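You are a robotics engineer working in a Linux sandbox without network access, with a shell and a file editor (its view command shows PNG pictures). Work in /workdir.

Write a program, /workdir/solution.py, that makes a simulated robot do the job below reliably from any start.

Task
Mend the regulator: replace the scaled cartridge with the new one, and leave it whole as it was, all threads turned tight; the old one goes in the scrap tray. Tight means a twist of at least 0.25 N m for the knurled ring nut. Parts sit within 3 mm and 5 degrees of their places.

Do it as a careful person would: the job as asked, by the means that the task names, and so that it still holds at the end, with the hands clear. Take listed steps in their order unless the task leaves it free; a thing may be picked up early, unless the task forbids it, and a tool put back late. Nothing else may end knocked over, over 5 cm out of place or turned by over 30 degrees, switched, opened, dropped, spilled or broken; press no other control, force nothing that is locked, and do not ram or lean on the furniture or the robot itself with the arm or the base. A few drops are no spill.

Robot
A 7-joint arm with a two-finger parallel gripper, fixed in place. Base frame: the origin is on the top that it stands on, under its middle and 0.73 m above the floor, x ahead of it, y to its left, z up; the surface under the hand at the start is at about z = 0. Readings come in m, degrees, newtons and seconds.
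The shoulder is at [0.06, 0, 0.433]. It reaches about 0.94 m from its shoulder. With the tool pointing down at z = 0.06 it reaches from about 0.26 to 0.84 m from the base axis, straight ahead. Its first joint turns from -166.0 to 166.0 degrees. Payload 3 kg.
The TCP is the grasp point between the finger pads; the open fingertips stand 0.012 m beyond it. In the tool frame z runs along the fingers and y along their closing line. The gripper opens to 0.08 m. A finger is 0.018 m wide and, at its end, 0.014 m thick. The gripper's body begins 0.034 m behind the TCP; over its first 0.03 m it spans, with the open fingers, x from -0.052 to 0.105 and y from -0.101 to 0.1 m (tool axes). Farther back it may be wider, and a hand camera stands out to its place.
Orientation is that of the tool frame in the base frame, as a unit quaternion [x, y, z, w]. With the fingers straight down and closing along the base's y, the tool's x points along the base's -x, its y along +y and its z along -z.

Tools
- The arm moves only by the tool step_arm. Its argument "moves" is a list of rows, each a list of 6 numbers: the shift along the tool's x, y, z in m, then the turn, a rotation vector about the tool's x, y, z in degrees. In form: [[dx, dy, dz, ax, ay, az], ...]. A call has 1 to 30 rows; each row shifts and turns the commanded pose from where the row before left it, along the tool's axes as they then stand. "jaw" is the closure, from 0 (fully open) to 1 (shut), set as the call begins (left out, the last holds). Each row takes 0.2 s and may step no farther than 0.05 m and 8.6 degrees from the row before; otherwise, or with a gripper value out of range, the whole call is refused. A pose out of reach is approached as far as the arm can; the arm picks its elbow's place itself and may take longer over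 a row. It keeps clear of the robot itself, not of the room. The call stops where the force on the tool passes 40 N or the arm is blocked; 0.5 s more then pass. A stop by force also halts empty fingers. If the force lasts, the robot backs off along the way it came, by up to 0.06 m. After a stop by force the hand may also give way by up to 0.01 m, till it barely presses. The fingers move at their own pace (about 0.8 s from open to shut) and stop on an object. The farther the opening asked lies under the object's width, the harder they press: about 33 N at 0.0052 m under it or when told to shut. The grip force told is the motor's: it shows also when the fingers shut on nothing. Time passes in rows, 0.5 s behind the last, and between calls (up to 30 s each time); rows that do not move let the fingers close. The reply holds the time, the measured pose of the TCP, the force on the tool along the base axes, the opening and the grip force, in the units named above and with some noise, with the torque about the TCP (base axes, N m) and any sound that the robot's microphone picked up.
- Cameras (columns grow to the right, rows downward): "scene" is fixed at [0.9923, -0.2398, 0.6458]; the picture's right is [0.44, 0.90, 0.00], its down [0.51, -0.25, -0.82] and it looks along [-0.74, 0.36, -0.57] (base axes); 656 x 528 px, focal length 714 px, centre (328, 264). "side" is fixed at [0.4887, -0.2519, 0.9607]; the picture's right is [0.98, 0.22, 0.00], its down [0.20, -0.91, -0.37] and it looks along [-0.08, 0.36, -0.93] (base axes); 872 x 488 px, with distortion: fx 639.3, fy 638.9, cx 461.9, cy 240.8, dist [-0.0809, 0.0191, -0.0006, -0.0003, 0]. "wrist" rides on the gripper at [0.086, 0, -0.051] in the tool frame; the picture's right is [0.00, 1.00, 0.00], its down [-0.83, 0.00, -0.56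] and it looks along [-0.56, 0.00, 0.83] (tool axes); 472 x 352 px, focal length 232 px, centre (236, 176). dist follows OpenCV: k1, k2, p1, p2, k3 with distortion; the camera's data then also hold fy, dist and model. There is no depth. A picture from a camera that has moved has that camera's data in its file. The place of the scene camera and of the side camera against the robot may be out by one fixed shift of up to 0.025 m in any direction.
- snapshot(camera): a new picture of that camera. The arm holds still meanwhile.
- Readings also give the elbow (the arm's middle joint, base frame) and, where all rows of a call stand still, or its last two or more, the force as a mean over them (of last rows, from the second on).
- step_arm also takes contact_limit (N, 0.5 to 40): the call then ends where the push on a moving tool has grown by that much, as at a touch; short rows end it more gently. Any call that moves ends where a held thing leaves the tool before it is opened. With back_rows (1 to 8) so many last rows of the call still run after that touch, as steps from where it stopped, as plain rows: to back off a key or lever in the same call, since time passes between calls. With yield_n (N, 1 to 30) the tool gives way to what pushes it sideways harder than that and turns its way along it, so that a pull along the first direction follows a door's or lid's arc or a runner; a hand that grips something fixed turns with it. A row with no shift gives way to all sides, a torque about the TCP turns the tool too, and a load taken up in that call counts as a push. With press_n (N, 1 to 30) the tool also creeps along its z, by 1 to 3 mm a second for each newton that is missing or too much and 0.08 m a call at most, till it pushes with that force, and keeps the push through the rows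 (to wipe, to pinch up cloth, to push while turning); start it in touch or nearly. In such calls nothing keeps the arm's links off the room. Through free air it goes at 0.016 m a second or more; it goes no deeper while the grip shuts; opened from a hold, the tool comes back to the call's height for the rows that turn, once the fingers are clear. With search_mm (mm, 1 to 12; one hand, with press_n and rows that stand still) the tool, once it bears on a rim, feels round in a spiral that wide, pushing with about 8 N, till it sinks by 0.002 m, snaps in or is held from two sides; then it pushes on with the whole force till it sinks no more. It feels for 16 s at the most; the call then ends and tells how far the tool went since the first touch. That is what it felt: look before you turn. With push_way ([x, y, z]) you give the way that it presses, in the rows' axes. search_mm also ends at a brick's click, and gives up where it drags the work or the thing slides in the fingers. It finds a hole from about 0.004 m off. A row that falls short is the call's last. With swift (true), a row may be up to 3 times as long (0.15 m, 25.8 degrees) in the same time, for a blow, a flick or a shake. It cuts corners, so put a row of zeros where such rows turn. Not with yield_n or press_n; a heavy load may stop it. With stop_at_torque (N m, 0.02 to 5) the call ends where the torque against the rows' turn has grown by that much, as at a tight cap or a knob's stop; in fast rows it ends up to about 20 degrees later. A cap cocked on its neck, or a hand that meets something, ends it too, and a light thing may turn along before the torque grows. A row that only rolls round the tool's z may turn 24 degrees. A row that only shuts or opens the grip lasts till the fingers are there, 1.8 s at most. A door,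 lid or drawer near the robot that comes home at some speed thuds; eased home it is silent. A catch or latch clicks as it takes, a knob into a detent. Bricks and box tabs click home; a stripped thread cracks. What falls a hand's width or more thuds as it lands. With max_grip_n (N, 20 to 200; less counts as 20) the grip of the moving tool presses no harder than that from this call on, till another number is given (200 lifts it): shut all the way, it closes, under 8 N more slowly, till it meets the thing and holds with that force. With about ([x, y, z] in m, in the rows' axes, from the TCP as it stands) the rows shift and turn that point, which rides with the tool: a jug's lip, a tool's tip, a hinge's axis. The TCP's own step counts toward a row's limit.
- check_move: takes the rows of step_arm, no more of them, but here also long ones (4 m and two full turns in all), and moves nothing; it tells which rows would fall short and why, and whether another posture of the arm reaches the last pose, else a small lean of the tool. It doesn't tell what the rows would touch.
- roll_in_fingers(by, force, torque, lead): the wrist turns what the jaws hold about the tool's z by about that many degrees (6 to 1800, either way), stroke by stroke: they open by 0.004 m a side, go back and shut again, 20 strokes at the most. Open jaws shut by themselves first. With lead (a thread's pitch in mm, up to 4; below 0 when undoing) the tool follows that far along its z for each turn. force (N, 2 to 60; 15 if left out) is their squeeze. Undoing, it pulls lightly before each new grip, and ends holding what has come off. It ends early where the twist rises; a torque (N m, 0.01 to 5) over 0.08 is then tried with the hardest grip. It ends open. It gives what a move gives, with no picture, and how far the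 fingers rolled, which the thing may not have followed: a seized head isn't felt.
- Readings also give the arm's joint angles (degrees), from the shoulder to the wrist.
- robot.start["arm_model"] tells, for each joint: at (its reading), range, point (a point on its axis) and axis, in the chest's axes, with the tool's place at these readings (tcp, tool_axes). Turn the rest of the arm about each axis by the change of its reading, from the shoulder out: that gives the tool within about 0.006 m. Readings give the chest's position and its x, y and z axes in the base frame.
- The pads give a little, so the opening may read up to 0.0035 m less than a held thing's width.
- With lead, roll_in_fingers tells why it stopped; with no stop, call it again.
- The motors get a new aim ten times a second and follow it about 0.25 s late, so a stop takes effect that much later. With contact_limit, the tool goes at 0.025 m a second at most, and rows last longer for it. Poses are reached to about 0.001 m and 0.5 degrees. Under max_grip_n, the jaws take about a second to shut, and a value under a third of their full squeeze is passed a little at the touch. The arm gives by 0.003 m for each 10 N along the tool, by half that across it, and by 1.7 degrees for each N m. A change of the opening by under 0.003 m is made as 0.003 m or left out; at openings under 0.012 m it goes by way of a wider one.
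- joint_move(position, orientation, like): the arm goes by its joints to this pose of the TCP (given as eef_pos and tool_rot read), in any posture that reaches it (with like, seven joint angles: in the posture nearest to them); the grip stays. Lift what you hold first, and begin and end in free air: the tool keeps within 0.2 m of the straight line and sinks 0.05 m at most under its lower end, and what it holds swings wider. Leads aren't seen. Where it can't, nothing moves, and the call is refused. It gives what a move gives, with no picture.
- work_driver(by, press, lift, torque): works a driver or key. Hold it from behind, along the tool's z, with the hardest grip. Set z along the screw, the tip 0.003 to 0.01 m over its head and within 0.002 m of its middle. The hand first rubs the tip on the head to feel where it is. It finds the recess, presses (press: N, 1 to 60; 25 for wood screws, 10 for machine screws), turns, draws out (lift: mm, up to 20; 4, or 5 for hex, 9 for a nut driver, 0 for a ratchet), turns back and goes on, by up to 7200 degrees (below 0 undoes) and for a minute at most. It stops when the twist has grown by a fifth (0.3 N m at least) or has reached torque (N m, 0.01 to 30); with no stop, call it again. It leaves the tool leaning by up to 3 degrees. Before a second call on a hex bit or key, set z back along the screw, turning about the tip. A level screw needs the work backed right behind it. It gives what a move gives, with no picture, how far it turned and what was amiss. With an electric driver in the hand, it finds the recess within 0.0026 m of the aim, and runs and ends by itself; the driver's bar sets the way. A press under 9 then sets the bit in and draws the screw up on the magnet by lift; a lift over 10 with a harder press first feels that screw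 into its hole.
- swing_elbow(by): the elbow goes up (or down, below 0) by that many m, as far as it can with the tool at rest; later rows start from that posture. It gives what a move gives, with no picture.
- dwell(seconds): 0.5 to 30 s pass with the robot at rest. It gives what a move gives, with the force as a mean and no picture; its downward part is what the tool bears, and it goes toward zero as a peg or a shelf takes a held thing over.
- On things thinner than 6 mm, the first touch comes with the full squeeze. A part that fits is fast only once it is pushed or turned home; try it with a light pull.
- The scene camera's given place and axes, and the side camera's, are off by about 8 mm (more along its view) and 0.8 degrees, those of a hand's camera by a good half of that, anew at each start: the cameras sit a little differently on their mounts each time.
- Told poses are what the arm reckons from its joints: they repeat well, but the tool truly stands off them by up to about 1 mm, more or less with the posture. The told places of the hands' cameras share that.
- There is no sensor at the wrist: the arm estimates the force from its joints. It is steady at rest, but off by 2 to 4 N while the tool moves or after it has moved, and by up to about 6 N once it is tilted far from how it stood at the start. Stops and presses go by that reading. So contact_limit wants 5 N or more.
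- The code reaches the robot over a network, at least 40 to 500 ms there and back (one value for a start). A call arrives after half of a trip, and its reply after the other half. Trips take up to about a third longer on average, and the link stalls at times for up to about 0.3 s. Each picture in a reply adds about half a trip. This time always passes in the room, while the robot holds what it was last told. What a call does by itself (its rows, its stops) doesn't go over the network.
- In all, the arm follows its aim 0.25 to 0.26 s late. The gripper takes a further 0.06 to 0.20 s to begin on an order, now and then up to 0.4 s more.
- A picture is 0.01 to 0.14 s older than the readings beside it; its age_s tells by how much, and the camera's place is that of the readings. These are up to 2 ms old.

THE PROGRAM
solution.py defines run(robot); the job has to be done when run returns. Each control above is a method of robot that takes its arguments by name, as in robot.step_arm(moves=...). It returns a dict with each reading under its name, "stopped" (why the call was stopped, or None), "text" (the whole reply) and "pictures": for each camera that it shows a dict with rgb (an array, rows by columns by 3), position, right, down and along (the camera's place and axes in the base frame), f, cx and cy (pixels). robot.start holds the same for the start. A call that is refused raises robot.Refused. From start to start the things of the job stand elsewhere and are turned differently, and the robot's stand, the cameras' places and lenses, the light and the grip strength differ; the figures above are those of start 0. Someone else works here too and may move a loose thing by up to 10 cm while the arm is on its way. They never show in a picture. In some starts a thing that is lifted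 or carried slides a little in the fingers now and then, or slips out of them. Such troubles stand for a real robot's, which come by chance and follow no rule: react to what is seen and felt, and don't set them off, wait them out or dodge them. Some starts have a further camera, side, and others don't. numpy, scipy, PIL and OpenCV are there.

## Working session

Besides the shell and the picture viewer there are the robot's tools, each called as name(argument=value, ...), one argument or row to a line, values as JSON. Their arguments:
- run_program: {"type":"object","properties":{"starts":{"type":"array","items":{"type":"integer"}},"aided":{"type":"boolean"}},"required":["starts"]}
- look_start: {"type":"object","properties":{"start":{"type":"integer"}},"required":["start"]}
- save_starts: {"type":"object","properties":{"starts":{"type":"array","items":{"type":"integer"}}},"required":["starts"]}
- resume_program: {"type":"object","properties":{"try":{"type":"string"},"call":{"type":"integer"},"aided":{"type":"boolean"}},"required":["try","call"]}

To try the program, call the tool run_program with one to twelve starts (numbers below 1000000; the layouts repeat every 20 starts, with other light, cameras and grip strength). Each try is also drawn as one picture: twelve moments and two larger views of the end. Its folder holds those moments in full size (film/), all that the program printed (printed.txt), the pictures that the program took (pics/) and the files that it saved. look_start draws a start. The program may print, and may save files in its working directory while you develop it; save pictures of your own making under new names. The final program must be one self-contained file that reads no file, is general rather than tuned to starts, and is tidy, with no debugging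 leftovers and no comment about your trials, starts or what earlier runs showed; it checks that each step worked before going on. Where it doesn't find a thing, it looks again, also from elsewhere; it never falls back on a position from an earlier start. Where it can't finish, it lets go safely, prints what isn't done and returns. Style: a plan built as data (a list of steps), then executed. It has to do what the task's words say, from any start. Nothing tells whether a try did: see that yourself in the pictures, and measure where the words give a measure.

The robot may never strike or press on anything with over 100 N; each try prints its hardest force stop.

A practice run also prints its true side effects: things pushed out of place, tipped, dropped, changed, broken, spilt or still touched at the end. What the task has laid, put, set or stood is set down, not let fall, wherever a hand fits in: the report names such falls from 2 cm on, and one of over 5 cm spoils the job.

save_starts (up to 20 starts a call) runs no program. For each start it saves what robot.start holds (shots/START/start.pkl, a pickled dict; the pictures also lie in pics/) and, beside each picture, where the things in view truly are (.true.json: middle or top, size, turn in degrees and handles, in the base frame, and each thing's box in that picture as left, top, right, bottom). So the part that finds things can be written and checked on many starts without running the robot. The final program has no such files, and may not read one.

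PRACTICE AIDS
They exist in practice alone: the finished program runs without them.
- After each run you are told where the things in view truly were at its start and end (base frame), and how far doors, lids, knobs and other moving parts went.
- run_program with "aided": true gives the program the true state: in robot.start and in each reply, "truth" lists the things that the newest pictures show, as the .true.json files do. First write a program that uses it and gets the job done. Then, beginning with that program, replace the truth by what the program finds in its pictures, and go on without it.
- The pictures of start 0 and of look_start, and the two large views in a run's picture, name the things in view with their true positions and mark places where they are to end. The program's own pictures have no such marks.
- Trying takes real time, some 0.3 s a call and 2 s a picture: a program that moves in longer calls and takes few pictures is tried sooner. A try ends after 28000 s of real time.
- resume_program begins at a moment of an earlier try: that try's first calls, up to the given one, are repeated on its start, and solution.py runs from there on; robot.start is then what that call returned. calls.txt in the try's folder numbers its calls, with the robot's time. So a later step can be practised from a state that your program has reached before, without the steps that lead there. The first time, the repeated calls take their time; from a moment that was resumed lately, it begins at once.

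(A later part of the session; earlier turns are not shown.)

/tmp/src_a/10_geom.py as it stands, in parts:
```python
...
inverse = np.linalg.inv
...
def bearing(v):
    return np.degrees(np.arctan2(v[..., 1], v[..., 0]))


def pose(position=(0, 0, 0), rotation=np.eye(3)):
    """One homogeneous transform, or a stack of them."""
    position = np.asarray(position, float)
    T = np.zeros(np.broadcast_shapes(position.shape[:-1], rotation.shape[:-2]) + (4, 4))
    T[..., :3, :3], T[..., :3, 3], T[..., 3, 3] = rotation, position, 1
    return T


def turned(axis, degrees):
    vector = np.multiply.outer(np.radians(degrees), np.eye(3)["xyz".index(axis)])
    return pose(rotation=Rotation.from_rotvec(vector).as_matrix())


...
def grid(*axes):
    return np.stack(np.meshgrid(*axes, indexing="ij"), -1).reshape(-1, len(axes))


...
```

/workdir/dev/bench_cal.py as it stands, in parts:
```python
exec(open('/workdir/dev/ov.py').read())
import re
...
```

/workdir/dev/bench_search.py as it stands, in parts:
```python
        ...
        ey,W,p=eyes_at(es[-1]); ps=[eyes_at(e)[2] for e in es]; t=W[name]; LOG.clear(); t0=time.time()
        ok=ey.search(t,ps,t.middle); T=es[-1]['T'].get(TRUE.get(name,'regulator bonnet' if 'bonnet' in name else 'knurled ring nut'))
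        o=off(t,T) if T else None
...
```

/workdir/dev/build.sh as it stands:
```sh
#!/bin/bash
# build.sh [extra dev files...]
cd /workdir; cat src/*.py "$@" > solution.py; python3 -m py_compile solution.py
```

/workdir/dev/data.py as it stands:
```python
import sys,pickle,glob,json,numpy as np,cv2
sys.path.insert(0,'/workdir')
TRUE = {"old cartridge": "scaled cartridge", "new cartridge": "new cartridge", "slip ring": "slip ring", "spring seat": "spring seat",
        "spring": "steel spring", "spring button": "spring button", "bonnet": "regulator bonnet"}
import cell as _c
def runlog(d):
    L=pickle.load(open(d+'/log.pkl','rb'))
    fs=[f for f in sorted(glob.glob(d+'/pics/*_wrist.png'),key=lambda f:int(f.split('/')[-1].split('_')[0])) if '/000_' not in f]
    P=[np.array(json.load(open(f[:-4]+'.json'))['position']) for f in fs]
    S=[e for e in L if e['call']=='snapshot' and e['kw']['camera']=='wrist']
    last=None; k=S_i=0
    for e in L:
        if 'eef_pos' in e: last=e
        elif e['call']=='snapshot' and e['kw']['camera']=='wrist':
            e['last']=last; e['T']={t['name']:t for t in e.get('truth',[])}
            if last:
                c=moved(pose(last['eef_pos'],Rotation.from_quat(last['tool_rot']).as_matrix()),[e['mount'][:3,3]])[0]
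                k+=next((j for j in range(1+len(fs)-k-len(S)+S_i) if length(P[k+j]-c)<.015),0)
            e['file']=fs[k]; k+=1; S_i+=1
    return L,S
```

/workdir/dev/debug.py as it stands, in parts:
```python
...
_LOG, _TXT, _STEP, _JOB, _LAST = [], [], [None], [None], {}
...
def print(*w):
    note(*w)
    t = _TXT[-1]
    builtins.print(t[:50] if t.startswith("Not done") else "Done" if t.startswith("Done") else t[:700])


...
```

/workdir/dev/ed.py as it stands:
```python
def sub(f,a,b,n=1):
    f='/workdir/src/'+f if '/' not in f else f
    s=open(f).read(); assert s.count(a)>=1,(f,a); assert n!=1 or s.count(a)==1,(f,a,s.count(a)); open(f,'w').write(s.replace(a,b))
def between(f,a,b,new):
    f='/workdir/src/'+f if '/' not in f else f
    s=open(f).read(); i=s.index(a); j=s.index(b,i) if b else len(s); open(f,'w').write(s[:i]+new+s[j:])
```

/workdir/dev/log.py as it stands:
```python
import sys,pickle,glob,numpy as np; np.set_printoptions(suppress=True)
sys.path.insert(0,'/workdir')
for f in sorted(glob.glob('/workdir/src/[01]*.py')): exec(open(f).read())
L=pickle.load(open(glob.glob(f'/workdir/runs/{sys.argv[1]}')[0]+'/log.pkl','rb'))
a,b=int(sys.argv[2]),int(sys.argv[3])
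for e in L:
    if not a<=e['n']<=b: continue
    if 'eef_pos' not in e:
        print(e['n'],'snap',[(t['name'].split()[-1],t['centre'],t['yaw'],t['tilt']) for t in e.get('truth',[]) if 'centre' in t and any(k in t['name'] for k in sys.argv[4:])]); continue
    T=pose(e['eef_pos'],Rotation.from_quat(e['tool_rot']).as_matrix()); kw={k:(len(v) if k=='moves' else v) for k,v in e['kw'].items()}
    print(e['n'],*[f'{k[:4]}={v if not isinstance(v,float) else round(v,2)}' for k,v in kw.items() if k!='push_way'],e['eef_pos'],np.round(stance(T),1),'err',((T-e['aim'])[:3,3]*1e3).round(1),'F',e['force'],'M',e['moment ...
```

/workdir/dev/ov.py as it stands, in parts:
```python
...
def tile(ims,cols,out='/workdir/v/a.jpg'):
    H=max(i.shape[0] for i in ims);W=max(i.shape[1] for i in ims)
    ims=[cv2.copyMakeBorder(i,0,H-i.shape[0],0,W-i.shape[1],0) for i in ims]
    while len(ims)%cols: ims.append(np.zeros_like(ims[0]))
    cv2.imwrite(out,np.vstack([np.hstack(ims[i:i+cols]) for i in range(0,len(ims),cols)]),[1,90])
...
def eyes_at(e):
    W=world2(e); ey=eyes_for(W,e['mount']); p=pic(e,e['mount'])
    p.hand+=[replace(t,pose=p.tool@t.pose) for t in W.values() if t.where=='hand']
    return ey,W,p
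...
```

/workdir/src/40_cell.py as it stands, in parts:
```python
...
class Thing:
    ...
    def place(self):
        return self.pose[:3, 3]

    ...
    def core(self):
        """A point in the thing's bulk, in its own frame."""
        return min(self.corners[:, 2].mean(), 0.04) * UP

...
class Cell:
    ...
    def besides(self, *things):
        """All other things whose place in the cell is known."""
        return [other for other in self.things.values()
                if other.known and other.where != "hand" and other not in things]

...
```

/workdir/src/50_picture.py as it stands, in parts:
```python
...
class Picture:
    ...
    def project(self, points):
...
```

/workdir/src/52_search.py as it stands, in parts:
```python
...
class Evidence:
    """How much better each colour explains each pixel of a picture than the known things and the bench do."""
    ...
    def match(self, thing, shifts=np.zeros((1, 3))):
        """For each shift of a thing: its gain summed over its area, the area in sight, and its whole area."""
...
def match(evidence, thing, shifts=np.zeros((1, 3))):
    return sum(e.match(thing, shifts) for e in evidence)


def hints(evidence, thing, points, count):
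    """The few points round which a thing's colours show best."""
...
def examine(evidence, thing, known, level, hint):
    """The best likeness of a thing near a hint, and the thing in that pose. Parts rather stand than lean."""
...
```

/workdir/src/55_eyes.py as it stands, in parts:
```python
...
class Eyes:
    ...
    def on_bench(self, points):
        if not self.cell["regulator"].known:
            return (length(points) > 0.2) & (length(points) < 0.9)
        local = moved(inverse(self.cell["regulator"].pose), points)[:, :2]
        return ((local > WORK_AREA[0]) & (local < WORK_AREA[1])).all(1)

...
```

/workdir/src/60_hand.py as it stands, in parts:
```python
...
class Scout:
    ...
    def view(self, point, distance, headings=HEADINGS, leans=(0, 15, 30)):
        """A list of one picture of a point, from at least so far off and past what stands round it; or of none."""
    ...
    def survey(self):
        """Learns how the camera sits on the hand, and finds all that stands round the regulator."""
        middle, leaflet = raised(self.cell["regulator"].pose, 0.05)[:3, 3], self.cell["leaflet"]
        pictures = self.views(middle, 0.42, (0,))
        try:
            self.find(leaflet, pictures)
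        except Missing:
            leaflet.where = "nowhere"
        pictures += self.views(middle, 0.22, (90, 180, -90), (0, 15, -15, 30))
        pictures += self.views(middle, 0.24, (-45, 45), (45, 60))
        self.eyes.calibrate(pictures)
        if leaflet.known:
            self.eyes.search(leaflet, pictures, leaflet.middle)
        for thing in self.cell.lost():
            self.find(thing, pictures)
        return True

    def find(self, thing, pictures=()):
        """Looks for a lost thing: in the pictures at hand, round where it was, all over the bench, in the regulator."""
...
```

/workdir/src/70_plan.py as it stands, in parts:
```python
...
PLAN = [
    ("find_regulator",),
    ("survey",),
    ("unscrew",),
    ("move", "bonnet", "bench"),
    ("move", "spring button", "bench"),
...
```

```bash
cd /workdir && export OMP_NUM_THREADS=1 && python3 dev/log.py '066_start239' 96 107 | sed -E 's/posi=.*like=\[[^]]*\]/JM/; s/orie=\[[^]]*\]//' | cut -c1-170; cat > /tmp/v.py <<'EOF'
exec(open('/workdir/dev/ov.py').read())
L,S=runlog('/workdir/runs/066_start239'); e=[x for x in S if x['n']==5][0]
print([(x['n'],x['T'].get('regulator bonnet',{}).get('centre')) for x in S if 94<x['n']<117])
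ey,W,p=eyes_at(e); t=W['leaflet']; known=ey.cell.besides(t); ev=[Evidence(p,known,ey.on_bench)]
points=grid(*[np.arange(-0.9,0.9,0.008)]*2,ey.cell.level+t.core[2:]); points=points[ey.on_bench(points)]
im=p.rgb[...,::-1].astype(np.uint8).copy()
for i,h in enumerate(hints(ev,t,points,6)):
    r,g=examine(ev,t,known,0,h); cv2.putText(im,str(i),tuple(p.project([h])[0].astype(int)),0,.6,(255,0,255),2)
    m=match(ev,g)[:,0]; print(h.round(3),round(r,2),g.place.round(3),bearing(g.pose[:3,0]).round(),(m[0]/m[1]).round(2),(m[1]/m[2]).round(2))
tile([im]+[cv2.imread(x['file']) for x in S if 5<x['n']<=24],3)
EOF
python3 /tmp/v.py
```

```text
96 move=1 [0.035, 0.4001, 0.1523] [45.   0.1] err [-0.1 -0.2 -0.4] F [1.1, -1.0, -0.7] M 0.01 0.0357 
97 move=23 cont=8 [0.035, 0.4008, 0.0549] [45.   0.3] err [-0.1  0.5  5.2] F [2.2, 0.2, 0.5] M 0.17 0.0357 stopped in row 23: the force on the tool changed b
98 move=1 jaw=0.33 [0.0351, 0.4007, 0.0551] [45.   0.3] err [0.  0.4 0.2] F [2.7, -0.5, 0.8] M 0.15 0.0536 
99 move=4 [0.035, 0.3998, 0.1093] [45.   0.1] err [-0.1 -0.5 -0.6] F [1.6, -0.7, -2.5] M 0.09 0.0537 
100 snap []
101 move=6 cont=16 [0.0351, 0.3996, 0.1288] [45.   0.3] err [ 0.  -0.7 -1.1] F [3.2, -0.9, -1.9] M -0.03 0.0537 
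102 JM  [-0.0536, 0.3874, 0.2429] [10.  0.] err [-88.7 -12.9 113. ] F [2.1, -1.0, 0.2] M 0.11 0.0537 
103 move=1 jaw=0.0 [-0.0535, 0.3875, 0.2427] [10.1  0. ] err [-0.3  0.5 -0.6] F [2.1, -1.4, 0.3] M 0.12 0.0798 
104 snap []
105 JM  [0.1233, 0.3902, 0.2433] [175.   -0.1] err [176.5   3.2   0. ] F [0.7, -1.4, 1.2] M 0.08 0.0798  heard: thud
106 snap []
107 JM  [0.0669, 0.4125, 0.2072] [-6.3  0. ] err [-56.7  22.3 -36.1] F [3.6, -1.7, 0.9] M 0.02 0.0798 
[(95, [0.035, 0.4, 0.135]), (100, [0.029, 0.406, 0.092]), (104, [-0.057, 0.409, 0.225]), (106, [-0.056, 0.427, 0.037]), (108, [-0.056, 0.427, 0.037]), (110, [-0.056, 0.427, 0.037]), (112, [-0.056, 0.427, 0.037]), (114, [-0.056, 0.427, 0.037]), (116, [-0.056, 0.427, 0.037])]
[0.42  0.7   0.043] 0.0 [0.422 0.691 0.003] 101.0 0.52 0.34
[0.404 0.42  0.043] 0.0 [0.458 0.422 0.003] 60.0 -2.31 0.38
[0.412 0.596 0.043] 0.28 [0.433 0.532 0.003] -93.0 0.81 0.43
[0.484 0.748 0.043] 0.18 [0.413 0.778 0.003] 87.0 1.21 0.38
[0.308 0.42  0.043] 0.0 [0.372 0.422 0.003] 161.0 -1.86 0.59
[0.484 0.412 0.043] 0.0 [0.469 0.477 0.003] -130.0 -0.0 0.23
```

```bash
cd /workdir && export OMP_NUM_THREADS=1 && cp v/a.jpg v/b.jpg && python3 dev/log.py '066_start239' 84 96 | sed -E 's/posi=.*like=\[[^]]*\]/JM/; s/orie=\[[^]]*\]//' | cut -c1-170; cat > /tmp/v.py <<'EOF'
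exec(open('/workdir/dev/ov.py').read())
L,S=runlog('/workdir/runs/066_start239')
es=[x for x in S if 83<x['n']<=106]
for x in es: print(x['n'],[(x['T'].get(k,{}).get('centre'),x['T'].get(k,{}).get('tilt'),x['T'].get(k,{}).get('yaw')) for k in ('regulator bonnet','knurled ring nut')])
tile([cv2.imread(x['file']) for x in es],3)
EOF
python3 /tmp/v.py
```

```text
84 snap []
85 move=1 [0.1552, 0.4002, 0.1845] [45.   0.3] err [ 0.4 -0.1  0.1] F [0.9, -0.6, 1.8] M 0.06 0.0549 
86 move=12 cont=8 [0.1547, 0.4006, 0.1397] [45.   0.1] err [-0.1  0.3  0.3] F [2.4, -1.1, 0.9] M 0.08 0.0549 
87 move=1 jaw=1.0 [0.1547, 0.4006, 0.1397] [45.   0.3] err [-0.1  0.3  0.3] F [2.3, -0.9, 1.1] M 0.09 0.0357 
88 snap []
89 move=23 cont=12.0 [0.1547, 0.4003, 0.245] [45.   0.3] err [-0.1  0.   0.8] F [1.7, -1.2, -1.3] M 0.06 0.0357 
90 snap []
91 move=1 cont=12.0 [0.1547, 0.4001, 0.246] [45.   0.3] err [-0.1 -0.2 -0.2] F [1.6, -1.1, -1.3] M 0.08 0.0357 
92 move=1 [0.1547, 0.4, 0.2529] [45.   0.1] err [-0.1 -0.3  0.2] F [2.3, -1.0, -1.9] M 0.05 0.0357 
93 JM  [0.0348, 0.4001, 0.2529] [45.   0.3] err [-120.    -0.2    0.2] F [2.0, -1.1, -2.1] M 0.08 0.0357 
94 move=4 [0.0349, 0.4003, 0.1527] [45.   0.3] err [-0.2 -0.   0. ] F [1.4, -1.3, -0.8] M 0.06 0.0357 
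95 snap []
96 move=1 [0.035, 0.4001, 0.1523] [45.   0.1] err [-0.1 -0.2 -0.4] F [1.1, -1.0, -0.7] M 0.01 0.0357 
84 [([0.155, 0.4, 0.124], 0, -90.0), ([0.155, 0.4, 0.086], 0, 30.0)]
88 [([0.155, 0.4, 0.124], 0, -90.0), ([0.155, 0.4, 0.086], 0, 30.0)]
90 [([0.155, 0.4, 0.227], 1, -90.0), ([0.155, 0.399, 0.183], 1, 30.0)]
95 [([0.035, 0.4, 0.135], 1, -90.0), ([0.035, 0.4, 0.092], 1, 30.0)]
100 [([0.029, 0.406, 0.092], 1, -90.0), ([0.03, 0.405, 0.048], 1, 30.0)]
104 [([-0.057, 0.409, 0.225], 0, -125.0), ([-0.057, 0.407, 0.181], 0, -5.0)]
106 [([-0.056, 0.427, 0.037], 0, -118.0), ([-0.057, 0.426, 0.017], 0, 3.0)]
```

View /workdir/v/b.jpg

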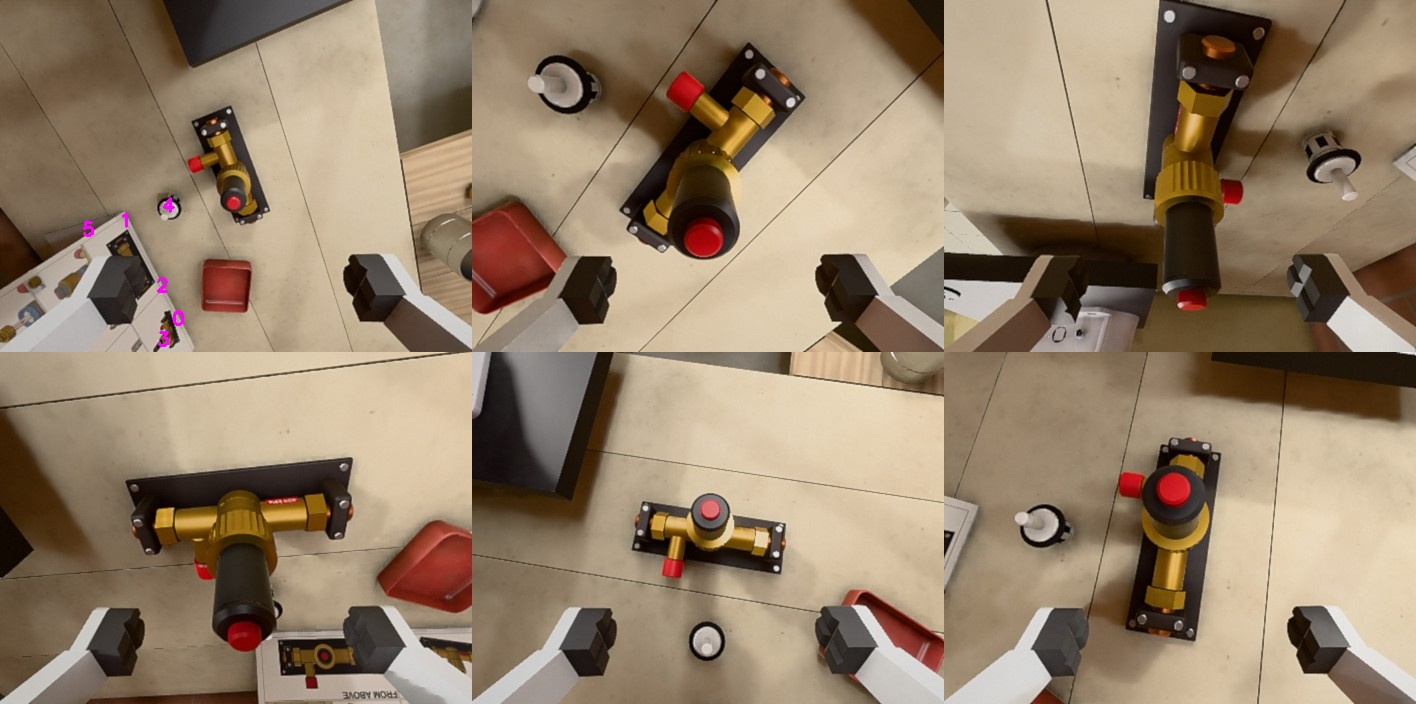

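View /workdir/v/a.jpg

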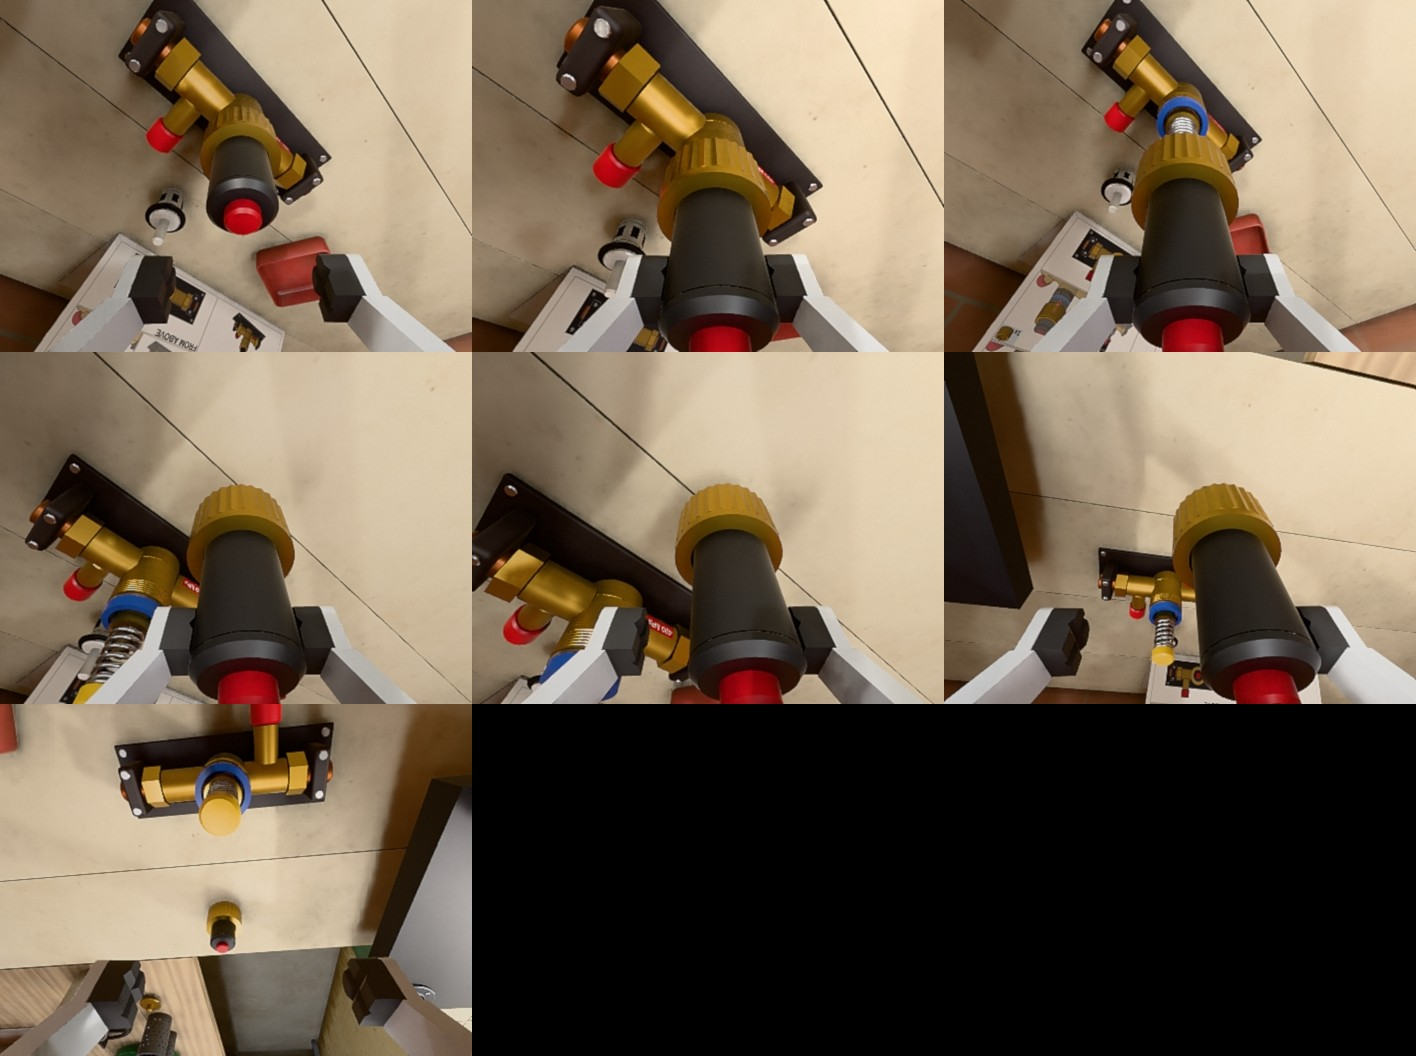

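```bash
cd /workdir && export OMP_NUM_THREADS=1 && cat > /tmp/e.py <<'EOF'
exec(open('/workdir/dev/ed.py').read())
sub('src/60_hand.py','''            self.find(leaflet, pictures)
        except Missing:''','''            self.find(leaflet, pictures)
            leaflet.known = False  # its drawings are much alike, so it gets a second look from in front
            pictures += self.view(leaflet.middle, 0.42, bearing(leaflet.middle - middle) + np.arange(-45, 46, 15))
            self.find(leaflet, pictures)
        except Missing:''')
EOF
python3 /tmp/e.py; cat > dev/survey.py <<'EOF'


# dev: the survey alone, with its errors
PLAN[2:] = []
_run2 = run


def run(robot):
    _run2(robot)
    T = {t["name"]: t for e in _LOG for t in e.get("truth") or ()}
    cell, out = _JOB[0].cell, []
    t = T.get("regulator leaflet")
    if t:
        P = pose(np.array(t["centre"]) * (1, 1, 0)) @ turned("z", t["yaw"]) @ pose((.101, -.0775, 0))
        D = inverse(P) @ cell["leaflet"].pose
        out += ["leaflet", (D[:2, 3] * 1e3).round(), round(bearing(D[:3, 0]))]
    for a, b in (("tray", "scrap tray"), ("regulator", "knurled ring nut"), ("new cartridge", "new cartridge")):
        if b in T:
            out += [a, ((cell[a].place - T[b]["centre"])[:2] * 1e3).round()]
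    builtins.print(*out, "z", round(cell.level * 1e3, 1), cell["new cartridge"].where,
                   [l.split("search ")[1].replace("leaflet", "").split("]")[0] for l in _TXT if "search" in l and "leaflet" in l])
EOF
dev/build.sh dev/debug.py dev/survey.py
```

```text
(no output)
```

run_program(
  starts=[239,248,245,300,301,302,303,304,306,307,309,310],
  aided=true,
)

```text
start 239: the program ran to its end; ended at 96 s after 30 calls; force stops 0; side effects: none; picture: runs/067_start239/film.png
truly, at the start (base frame, m): new cartridge middle [0.294, 0.419, 0.039], turned 100.0 degrees; regulator bonnet middle [0.155, 0.4, 0.124], turned -90.0 degrees; knurled ring nut middle [0.155, 0.4, 0.08], turned -90.0 degrees; scrap top [0.271, 0.654, 0.004], turned -115.0 degrees; regulator leaflet middle [0.511, 0.606, 0.133], turned -94.0 degrees
truly, at the end (base frame, m): new cartridge middle [0.294, 0.419, 0.039], turned 100.0 degrees; regulator bonnet middle [0.155, 0.4, 0.124], turned -90.0 degrees; knurled ring nut middle [0.155, 0.4, 0.08], turned -90.0 degrees; scrap top [0.271, 0.654, 0.004], turned -115.0 degrees; scrap tray middle [0.271, 0.654, 0.015], turned -115.0 degrees; regulator leaflet middle [0.511, 0.606, 0.133], turned -94.0 degrees
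Done
   twists searches 0
leaflet [-1.  0.] 0 tray [ 1. -0.] regulator [-0. -0.] new cartridge [-0.  0.] z 1.0 bench ['1 True  [0.69 1.02 0.44', '2 True  [0.69 0.96 0.57', '7 True  [0.87 1.2  0.46']

start 248: the program ran to its end; ended at 88 s after 28 calls; force stops 0; side effects: none; picture: runs/067_start248/film.png
truly, at the start (base frame, m): new cartridge middle [0.504, -0.335, 0.039], turned -171.0 degrees; regulator bonnet middle [0.357, -0.209, 0.124], turned -45.0 degrees; knurled ring nut middle [0.357, -0.209, 0.08], turned -45.0 degrees; scrap top [0.257, 0.01, 0.004], turned -37.0 degrees; regulator leaflet middle [0.471, 0.183, 0.133], turned -42.0 degrees
truly, at the end (base frame, m): new cartridge middle [0.504, -0.335, 0.039], turned -171.0 degrees; regulator bonnet middle [0.357, -0.209, 0.124], turned -45.0 degrees; knurled ring nut middle [0.357, -0.209, 0.08], turned -45.0 degrees; scrap top [0.257, 0.01, 0.004], turned -37.0 degrees; scrap tray middle [0.257, 0.01, 0.015], turned -37.0 degrees
Done
   twists searches 0
leaflet [-2. -0.] -1 tray [-3. -0.] regulator [-0.  0.] new cartridge [-1.  0.] z 0.0 bench ['1 True  [0.96 1.08 0.64', '2 True  [0.59 0.83 0.68', '7 True  [0.71 1.58 0.33']

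start 245: the program ran to its end; ended at 101 s after 32 calls; force stops 0; side effects: none; picture: runs/067_start245/film.png
truly, at the start (base frame, m): new cartridge middle [0.346, 0.082, 0.039], turned 27.0 degrees; regulator bonnet middle [0.205, 0.25, 0.124], turned -90.0 degrees; knurled ring nut middle [0.205, 0.25, 0.08], turned -90.0 degrees; scrap top [0.265, 0.519, 0.004], turned -65.0 degrees; scrap tray middle [0.265, 0.519, 0.015], turned -65.0 degrees; regulator leaflet middle [0.509, 0.41, 0.133], turned -91.0 degrees
truly, at the end (base frame, m): new cartridge middle [0.346, 0.082, 0.039], turned 27.0 degrees; regulator bonnet middle [0.205, 0.25, 0.124], turned -90.0 degrees; knurled ring nut middle [0.205, 0.25, 0.08], turned -90.0 degrees; scrap top [0.265, 0.519, 0.004], turned -65.0 degrees; regulator leaflet middle [0.509, 0.41, 0.133], turned -91.0 degrees
Done
   twists searches 0
leaflet [ 1. -0.] -2 tray [0. 2.] regulator [-0.  0.] new cartridge [-0.  0.] z 2.5 bench ['1 True  [0.97 1.6  0.57', '2 True  [0.97 1.42 0.64', '7 True  [0.65 1.14 0.33']

start 300: the program ran to its end; ended at 94 s after 28 calls; force stops 0; side effects: none; picture: runs/067_start300/film.png
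truly, at the start (base frame, m): new cartridge middle [0.608, 0.185, 0.039], turned -19.0 degrees; regulator bonnet middle [0.5, 0.055, 0.124], turned 0.0 degrees; knurled ring nut middle [0.5, 0.055, 0.08], turned 0.0 degrees; scrap top [0.237, 0.132, 0.004], turned 16.0 degrees; burner jacket middle [0.193, -0.325, 0.047], turned 90.0 degrees; flame spreader middle [0.278, -0.4, 0.014], turned 90.0 degrees; outer flame tube middle [0.273, -0.487, 0.042], turned 90.0 degrees
truly, at the end (base frame, m): new cartridge middle [0.608, 0.185, 0.039], turned -19.0 degrees; regulator bonnet middle [0.5, 0.055, 0.124], turned 0.0 degrees; knurled ring nut middle [0.5, 0.055, 0.08], turned 0.0 degrees; scrap top [0.237, 0.132, 0.004], turned 16.0 degrees; scrap tray middle [0.237, 0.132, 0.015], turned 16.0 degrees; regulator leaflet middle [0.255, 0.358, 0.133], turned 2.0 degrees
Done
   twists searches 0
leaflet [-1.  3.] 0 tray [-2. -1.] regulator [ 0. -0.] new cartridge [ 1. -1.] z 1.2 bench ['1 True  [0.94 1.79 0.76', '2 True  [0.9  1.54 0.79', '7 True  [0.81 2.14 0.41']

start 301: the program ran to its end; ended at 98 s after 30 calls; force stops 0; side effects: none; picture: runs/067_start301/film.png
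truly, at the start (base frame, m): new cartridge middle [0.278, 0.519, 0.039], turned 166.0 degrees; regulator bonnet middle [0.244, 0.393, 0.124], turned 45.0 degrees; knurled ring nut middle [0.244, 0.393, 0.08], turned 45.0 degrees; scrap top [0.043, 0.361, 0.004], turned 78.0 degrees
truly, at the end (base frame, m): new cartridge middle [0.278, 0.519, 0.039], turned 166.0 degrees; regulator bonnet middle [0.244, 0.393, 0.124], turned 45.0 degrees; knurled ring nut middle [0.244, 0.393, 0.08], turned 45.0 degrees; scrap top [0.043, 0.361, 0.004], turned 78.0 degrees; scrap tray middle [0.043, 0.361, 0.015], turned 78.0 degrees; regulator leaflet middle [-0.053, 0.57, 0.133], turned 42.0 degrees
Done
   twists searches 0
leaflet [1. 2.] 0 tray [-0. -0.] regulator [-0. -0.] new cartridge [1. 0.] z 0.8 bench ['1 True  [0.99 1.22 0.67', '2 True  [0.96 1.21 0.77', '7 False  [0.21 1.2  0.25']

start 302: the program ran to its end; ended at 90 s after 28 calls; force stops 0; side effects: none; picture: runs/067_start302/film.png
truly, at the start (base frame, m): new cartridge middle [0.694, 0.114, 0.039], turned -136.0 degrees; regulator bonnet middle [0.5, 0.055, 0.124], turned 0.0 degrees; knurled ring nut middle [0.5, 0.055, 0.08], turned 0.0 degrees; scrap top [0.484, 0.27, 0.004], turned -98.0 degrees; scrap tray middle [0.484, 0.27, 0.015], turned -98.0 degrees
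truly, at the end (base frame, m): new cartridge middle [0.694, 0.114, 0.039], turned -136.0 degrees; regulator bonnet middle [0.5, 0.055, 0.124], turned 0.0 degrees; knurled ring nut middle [0.5, 0.055, 0.08], turned 0.0 degrees; scrap top [0.484, 0.27, 0.004], turned -98.0 degrees; scrap tray middle [0.484, 0.27, 0.015], turned -98.0 degrees
Done
   twists searches 0
leaflet [-3.  0.] 0 tray [-1.  1.] regulator [ 0. -0.] new cartridge [ 0. -0.] z 0.6 bench ['1 True  [0.98 1.56 0.37', '2 True  [0.64 0.72 0.45', '7 True  [0.86 0.97 0.51']

start 303: the program ran to its end; ended at 94 s after 28 calls; force stops 0; side effects: none; picture: runs/067_start303/film.png
truly, at the start (base frame, m): new cartridge middle [0.536, 0.277, 0.039], turned 12.0 degrees; regulator bonnet middle [0.45, 0.105, 0.124], turned 0.0 degrees; knurled ring nut middle [0.45, 0.105, 0.08], turned 0.0 degrees; scrap top [0.363, 0.232, 0.004], turned -10.0 degrees; scrap tray middle [0.363, 0.232, 0.015], turned -10.0 degrees
truly, at the end (base frame, m): new cartridge middle [0.536, 0.277, 0.039], turned 12.0 degrees; regulator bonnet middle [0.45, 0.105, 0.124], turned 0.0 degrees; knurled ring nut middle [0.45, 0.105, 0.08], turned 0.0 degrees; scrap top [0.363, 0.232, 0.004], turned -10.0 degrees; scrap tray middle [0.363, 0.232, 0.015], turned -10.0 degrees; regulator leaflet middle [0.213, 0.44, 0.133], turned 0.0 degrees
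Done
   twists searches 0
leaflet [1. 2.] 0 tray [ 4. -1.] regulator [ 1. -1.] new cartridge [ 1. -0.] z 0.2 bench ['1 True  [0.99 1.29 0.61', '2 True  [0.83 1.18 0.67', '7 True  [0.87 1.52 0.52']

start 304: the program ran to its end; ended at 90 s after 27 calls; force stops 0; side effects: none; picture: runs/067_start304/film.png
truly, at the start (base frame, m): new cartridge middle [0.592, -0.182, 0.039], turned -180.0 degrees; regulator bonnet middle [0.392, -0.173, 0.124], turned -45.0 degrees; knurled ring nut middle [0.392, -0.173, 0.08], turned -45.0 degrees; scrap top [0.284, 0.075, 0.004], turned -63.0 degrees; scrap tray middle [0.284, 0.075, 0.015], turned -63.0 degrees; regulator leaflet middle [0.403, 0.271, 0.133], turned -39.0 degrees
truly, at the end (base frame, m): new cartridge middle [0.592, -0.182, 0.039], turned -180.0 degrees; regulator bonnet middle [0.392, -0.173, 0.124], turned -45.0 degrees; knurled ring nut middle [0.392, -0.173, 0.08], turned -45.0 degrees; scrap top [0.284, 0.075, 0.004], turned -63.0 degrees; scrap tray middle [0.284, 0.075, 0.015], turned -63.0 degrees
Done
   twists searches 0
leaflet [-2.  4.] 1 tray [-0.  1.] regulator [1. 0.] new cartridge [-0.  0.] z 0.5 bench ['1 True  [0.83 1.37 0.55', '2 True  [0.76 1.31 0.64', '7 True  [0.79 1.49 0.48']

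start 306: the program ran to its end; ended at 95 s after 31 calls; force stops 0; side effects: none; picture: runs/067_start306/film.png
truly, at the start (base frame, m): new cartridge middle [0.344, 0.482, 0.039], turned -136.0 degrees; regulator bonnet middle [0.244, 0.463, 0.124], turned 45.0 degrees; knurled ring nut middle [0.244, 0.463, 0.08], turned 45.0 degrees; scrap top [0.036, 0.332, 0.004], turned 69.0 degrees; regulator leaflet middle [-0.185, 0.475, 0.133], turned 50.0 degrees
truly, at the end (base frame, m): new cartridge middle [0.344, 0.482, 0.039], turned -136.0 degrees; regulator bonnet middle [0.244, 0.463, 0.124], turned 45.0 degrees; knurled ring nut middle [0.244, 0.463, 0.08], turned 45.0 degrees; scrap top [0.036, 0.332, 0.004], turned 69.0 degrees; scrap tray middle [0.036, 0.332, 0.015], turned 69.0 degrees
Done
   twists searches 0
leaflet [1. 2.] 0 tray [-1. -0.] regulator [-0.  1.] new cartridge [0. 0.] z 0.3 bench ['1 True  [0.72 1.53 0.45', '2 True  [0.59 1.04 0.61', '7 True  [0.88 1.59 0.51']

start 307: the program ran to its end; ended at 103 s after 28 calls; force stops 0; side effects: none; picture: runs/067_start307/film.png
truly, at the start (base frame, m): new cartridge middle [0.568, 0.224, 0.039], turned -115.0 degrees; regulator bonnet middle [0.5, 0.055, 0.124], turned 0.0 degrees; knurled ring nut middle [0.5, 0.055, 0.08], turned 0.0 degrees; scrap top [0.331, 0.199, 0.004], turned -6.0 degrees; regulator leaflet middle [0.212, 0.385, 0.133], turned 2.0 degrees; scrap tray middle [0.331, 0.199, 0.015], turned -6.0 degrees
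truly, at the end (base frame, m): new cartridge middle [0.568, 0.224, 0.039], turned -115.0 degrees; regulator bonnet middle [0.5, 0.055, 0.124], turned 0.0 degrees; knurled ring nut middle [0.5, 0.055, 0.08], turned 0.0 degrees; scrap top [0.331, 0.199, 0.004], turned -6.0 degrees; scrap tray middle [0.331, 0.199, 0.015], turned -6.0 degrees; regulator leaflet middle [0.212, 0.385, 0.133], turned 2.0 degrees
Done
   twists searches 0
leaflet [-1.  1.] 0 tray [-0. -1.] regulator [ 1. -0.] new cartridge [ 1. -0.] z 0.1 bench ['1 True  [0.93 1.84 0.7 ', '2 True  [0.84 1.51 0.7 ', '7 True  [0.88 1.7  0.47']

start 309: the program ran to its end; ended at 92 s after 29 calls; force stops 0; side effects: none; picture: runs/067_start309/film.png
truly, at the start (base frame, m): new cartridge middle [0.532, 0.129, 0.039], turned 138.0 degrees; regulator bonnet middle [0.5, 0.205, 0.124], turned 0.0 degrees; knurled ring nut middle [0.5, 0.205, 0.08], turned 0.0 degrees; scrap top [0.363, 0.348, 0.004], turned -13.0 degrees
truly, at the end (base frame, m): new cartridge middle [0.532, 0.129, 0.039], turned 138.0 degrees; regulator bonnet middle [0.5, 0.205, 0.124], turned 0.0 degrees; knurled ring nut middle [0.5, 0.205, 0.08], turned 0.0 degrees; scrap top [0.363, 0.348, 0.004], turned -13.0 degrees; scrap tray middle [0.363, 0.348, 0.015], turned -13.0 degrees
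Done
   twists searches 0
leaflet [1. 2.] 0 tray [-0.  0.] regulator [ 0. -0.] new cartridge [ 0. -0.] z 0.7 bench ['1 True  [0.8  1.8  0.41', '2 True  [0.8  1.28 0.59', '7 True  [0.78 1.54 0.44']

start 310: the program ran to its end; ended at 96 s after 28 calls; force stops 0; side effects: none; picture: runs/067_start310/film.png
truly, at the start (base frame, m): new cartridge middle [0.381, 0.646, 0.039], turned 108.0 degrees; regulator bonnet middle [0.244, 0.463, 0.124], turned 45.0 degrees; knurled ring nut middle [0.244, 0.463, 0.08], turned 45.0 degrees; scrap top [0.022, 0.347, 0.004], turned 19.0 degrees
truly, at the end (base frame, m): new cartridge middle [0.381, 0.646, 0.039], turned 108.0 degrees; regulator bonnet middle [0.244, 0.463, 0.124], turned 45.0 degrees; knurled ring nut middle [0.244, 0.463, 0.08], turned 45.0 degrees; scrap top [0.022, 0.347, 0.004], turned 19.0 degrees
Done
   twists searches 0
leaflet [-0.  1.] -1 tray [0. 1.] regulator [-1.  1.] new cartridge [0. 1.] z 0.3 bench ['1 True  [0.88 1.62 0.46', '2 True  [0.81 1.33 0.61', '7 True  [0.78 1.59 0.53']
```

```bash
cd /workdir && cat dev/build.sh && ls src dev && grep -n "0.0007" src/* ; wc -l src/*
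```

```text
#!/bin/bash
# build.sh [extra dev files...]
cd /workdir; cat src/*.py "$@" > solution.py; python3 -m py_compile solution.py
dev:
bench_cal.py
bench_locate.py
bench_search.py
build.sh
cal.py
colfit.py
colstat.py
data.py
debug.py
drop.py
ed.py
exp.py
fake.py
fakeall.sh
hooks.py
ik.py
inner.py
j.py
log.py
mkres.py
old_kin.py
ov.py
puttab.py
res.py
shapefit.py
stops.py
survey.py
t_elbow.py
t_over.py
truth_eyes.py

src:
00_head.py
10_geom.py
20_shapes.py
30_arm.py
40_cell.py
50_picture.py
52_search.py
55_eyes.py
60_hand.py
62_carry.py
64_job.py
70_plan.py
src/52_search.py:3:SLACK = (0.0007, 0.0007, 0, 0, 0, 0)  # how far the arm's reckoning shifts things from one picture to another
src/55_eyes.py:50:        if fit(pictures, whole, [], (0.005, 0.005, 0.0007, 0, 0, 0.03), (10, 7, 5, 3, 2, 1.5, 1.5),
   36 src/00_head.py
   69 src/10_geom.py
  161 src/20_shapes.py
  134 src/30_arm.py
  235 src/40_cell.py
  245 src/50_picture.py
  171 src/52_search.py
  118 src/55_eyes.py
  156 src/60_hand.py
  261 src/62_carry.py
  256 src/64_job.py
   36 src/70_plan.py
 1878 total
```

```bash
cd /workdir && cat src/55_eyes*
```

```text
# ---------------------------------------------------------------- the eyes

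WORK_AREA = np.array([(-0.55, -0.29), (0.55, 0.42)])  # corners of the bench top, in the regulator's frame


class Eyes:
    """Keeps the cell's things where the pictures show them."""

    def __init__(self, robot, arm, cell):
        self.robot, self.arm, self.cell = robot, arm, cell
        self.bracket = self.mount = inverse(arm.tool) @ camera_pose(robot.start["pictures"]["wrist"])
        self.keepsake = None

    def picture(self):
        data = self.robot.snapshot(camera="wrist")["pictures"]["wrist"]
        tool = pose(self.arm.tool[:3, 3], (camera_pose(data) @ inverse(self.bracket))[:3, :3])
        picture = Picture(data, tool, self.arm.opening, self.mount)
        picture.hand += [replace(thing, pose=tool @ thing.pose) for thing in self.cell.at("hand")]
        return picture

    def on_bench(self, points):
        if not self.cell["regulator"].known:
            return (length(points) > 0.2) & (length(points) < 0.9)
        local = moved(inverse(self.cell["regulator"].pose), points)[:, :2]
        return ((local > WORK_AREA[0]) & (local < WORK_AREA[1])).all(1)

    def search(self, thing, pictures, near=None):
        """Looks for a thing all over some pictures, or near a point. Tells whether it was found."""
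        known = self.cell.besides(thing)
        evidence = [Evidence(picture, known, self.on_bench) for picture in pictures]
        levels = self.cell.level + (np.arange(0.012, 0.16, 0.015) if thing.name in PARTS else thing.core[2:])
        points = grid(*[np.arange(-0.9, 0.9, 0.008)] * 2, levels)
        points = points[self.on_bench(points) if near is None else length(points - near) < 0.04]
        if thing.name in PARTS:
            points = points[(points[:, 2] < 0.045) | (self.cell.distance(points, known) < 0.03)]
        (hint_count, view_count), found = (6, 4) if near is None else (2, 3), [(0, thing)]
        for hint in hints(evidence, thing, points, hint_count) if pictures else ():
            good = [e for e in evidence if e.in_sight(hint[None])[1][0]]
            good = sorted(good, key=lambda e: length(e.picture.camera[:3, 3] - hint))[:view_count]
            found.append(examine(good, thing, known, self.cell.level, hint))
            if found[-1][0] > 0 and thing.name in PARTS:  # a part is checked again from close by
                break
        merit, best = max(found, key=lambda entry: entry[0])
        thing.pose, thing.shape = best.pose, best.shape
        return merit > 0

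    def calibrate(self, pictures):
        """Fits the whole regulator, which stands on the robot's own top, and the camera's mount to some pictures."""
        whole = Thing("regulator", raised(self.cell["regulator"].pose, -self.cell.level), shape=WHOLE)
        if fit(pictures, whole, [], (0.005, 0.005, 0.0007, 0, 0, 0.03), (10, 7, 5, 3, 2, 1.5, 1.5),
               mount_spread=(0.004, 0.004, 0.005, 0.01, 0.01, 0.01)).mean() < 0.7:
            raise Setback("the pictures of the regulator do not agree")
        self.cell["regulator"].pose, self.mount = whole.pose, pictures[0].mount
        self.cell.anchor()

    def locate(self, thing, picture, reach=0.008):
        """Corrects a thing's place over the bench from one picture. Tells whether it is there."""
        known, spread = self.cell.besides(thing), reach / 4 + SLACK[0]
        evidence, tries = [Evidence(picture, known, self.on_bench)], [replace(thing)]
        if reach:
            tries += guesses(evidence, thing, [pose(rotation=thing.pose[:3, :3])], shifts_within(reach, reach / 4))
        merits = [likeness(evidence, guess, fit([picture], guess, known, (spread, spread, 0, 0, 0, 0)), True)
                  for guess in tries]
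        if max(merits) > 0:
            thing.pose = pose((tries[np.argmax(merits)].place - thing.place) * (1, 1, 0)) @ thing.pose
        return max(merits) > 0

    def align(self, picture):
        """Shifts the regulator, with all that is in it, to where it shows from the arm's present posture."""
        regulator = self.cell["regulator"]
        guess = replace(regulator)
        if fit([picture], guess, self.cell.besides(regulator), SLACK, (3, 2, 1.5)).mean() > 0.6:
            shift = pose(guess.place - regulator.place)
            for thing in self.cell.stack():
                thing.pose = shift @ thing.pose

    def review(self, picture, trusted):
        """Marks loose things as lost if the bare bench shows where they should be."""
        things = self.cell.besides()
        pixels = grid(*(np.arange(0.0, n, 3) for n in picture.size))
        _, owner, colour = picture.render(pixels, things + picture.hand)
        bare = picture.look_up(picture.odds, pixels, BENCH) > picture.look_up(picture.odds, pixels, colour)
        for index, thing in enumerate(things):
            telling = (owner == index) & (colour != VAGUE) & (colour != WHITE)
            in_view = telling.sum() >= 40 and picture.contains(picture.project([thing.middle]), 10)[0]
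            if in_view and thing not in trusted + self.cell.stack() and bare[telling].mean() > 0.6:
                thing.known = False

    def note_hold(self, thing):
        """Takes over a part that has just been gripped and still rests where it was."""
        picture = self.picture()
        hold = centred(inverse(picture.tool) @ thing.pose, thing.part.grip)
        thing.pose, thing.where = hold, "hand"
        self.keepsake = Keepsake(picture, thing)
        thing.shape = SHAPES[thing.name]

    def check_hold(self, thing, picture):
        """Corrects a held part's pose if it has slid in the fingers. Tells how far it has."""
        slide = self.keepsake.slide(picture)
        thing.pose = pose(slide) @ thing.pose
        self.keepsake = Keepsake(picture, thing)
        return length(slide)


def across(holds):
    """Whether the fingers close across the axis of a part that has these poses in the tool frame."""
    return np.abs(holds[..., 1, 2]) < 0.14


def centred(hold, grip):
    """A part's pose in the tool frame once the closing fingers have pushed it to their middle."""
    if not across(hold):
        return hold
    point, axis = hold[:3, 3] + grip * hold[:3, 2], unit(hold[:3, 2] * (1, 0, 1))
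    side = unit(np.cross(axis, hold[:3, 0]))
    return pose(point * (1, 0, 1) - grip * axis, np.array([np.cross(side, axis), side, axis]).T)
```

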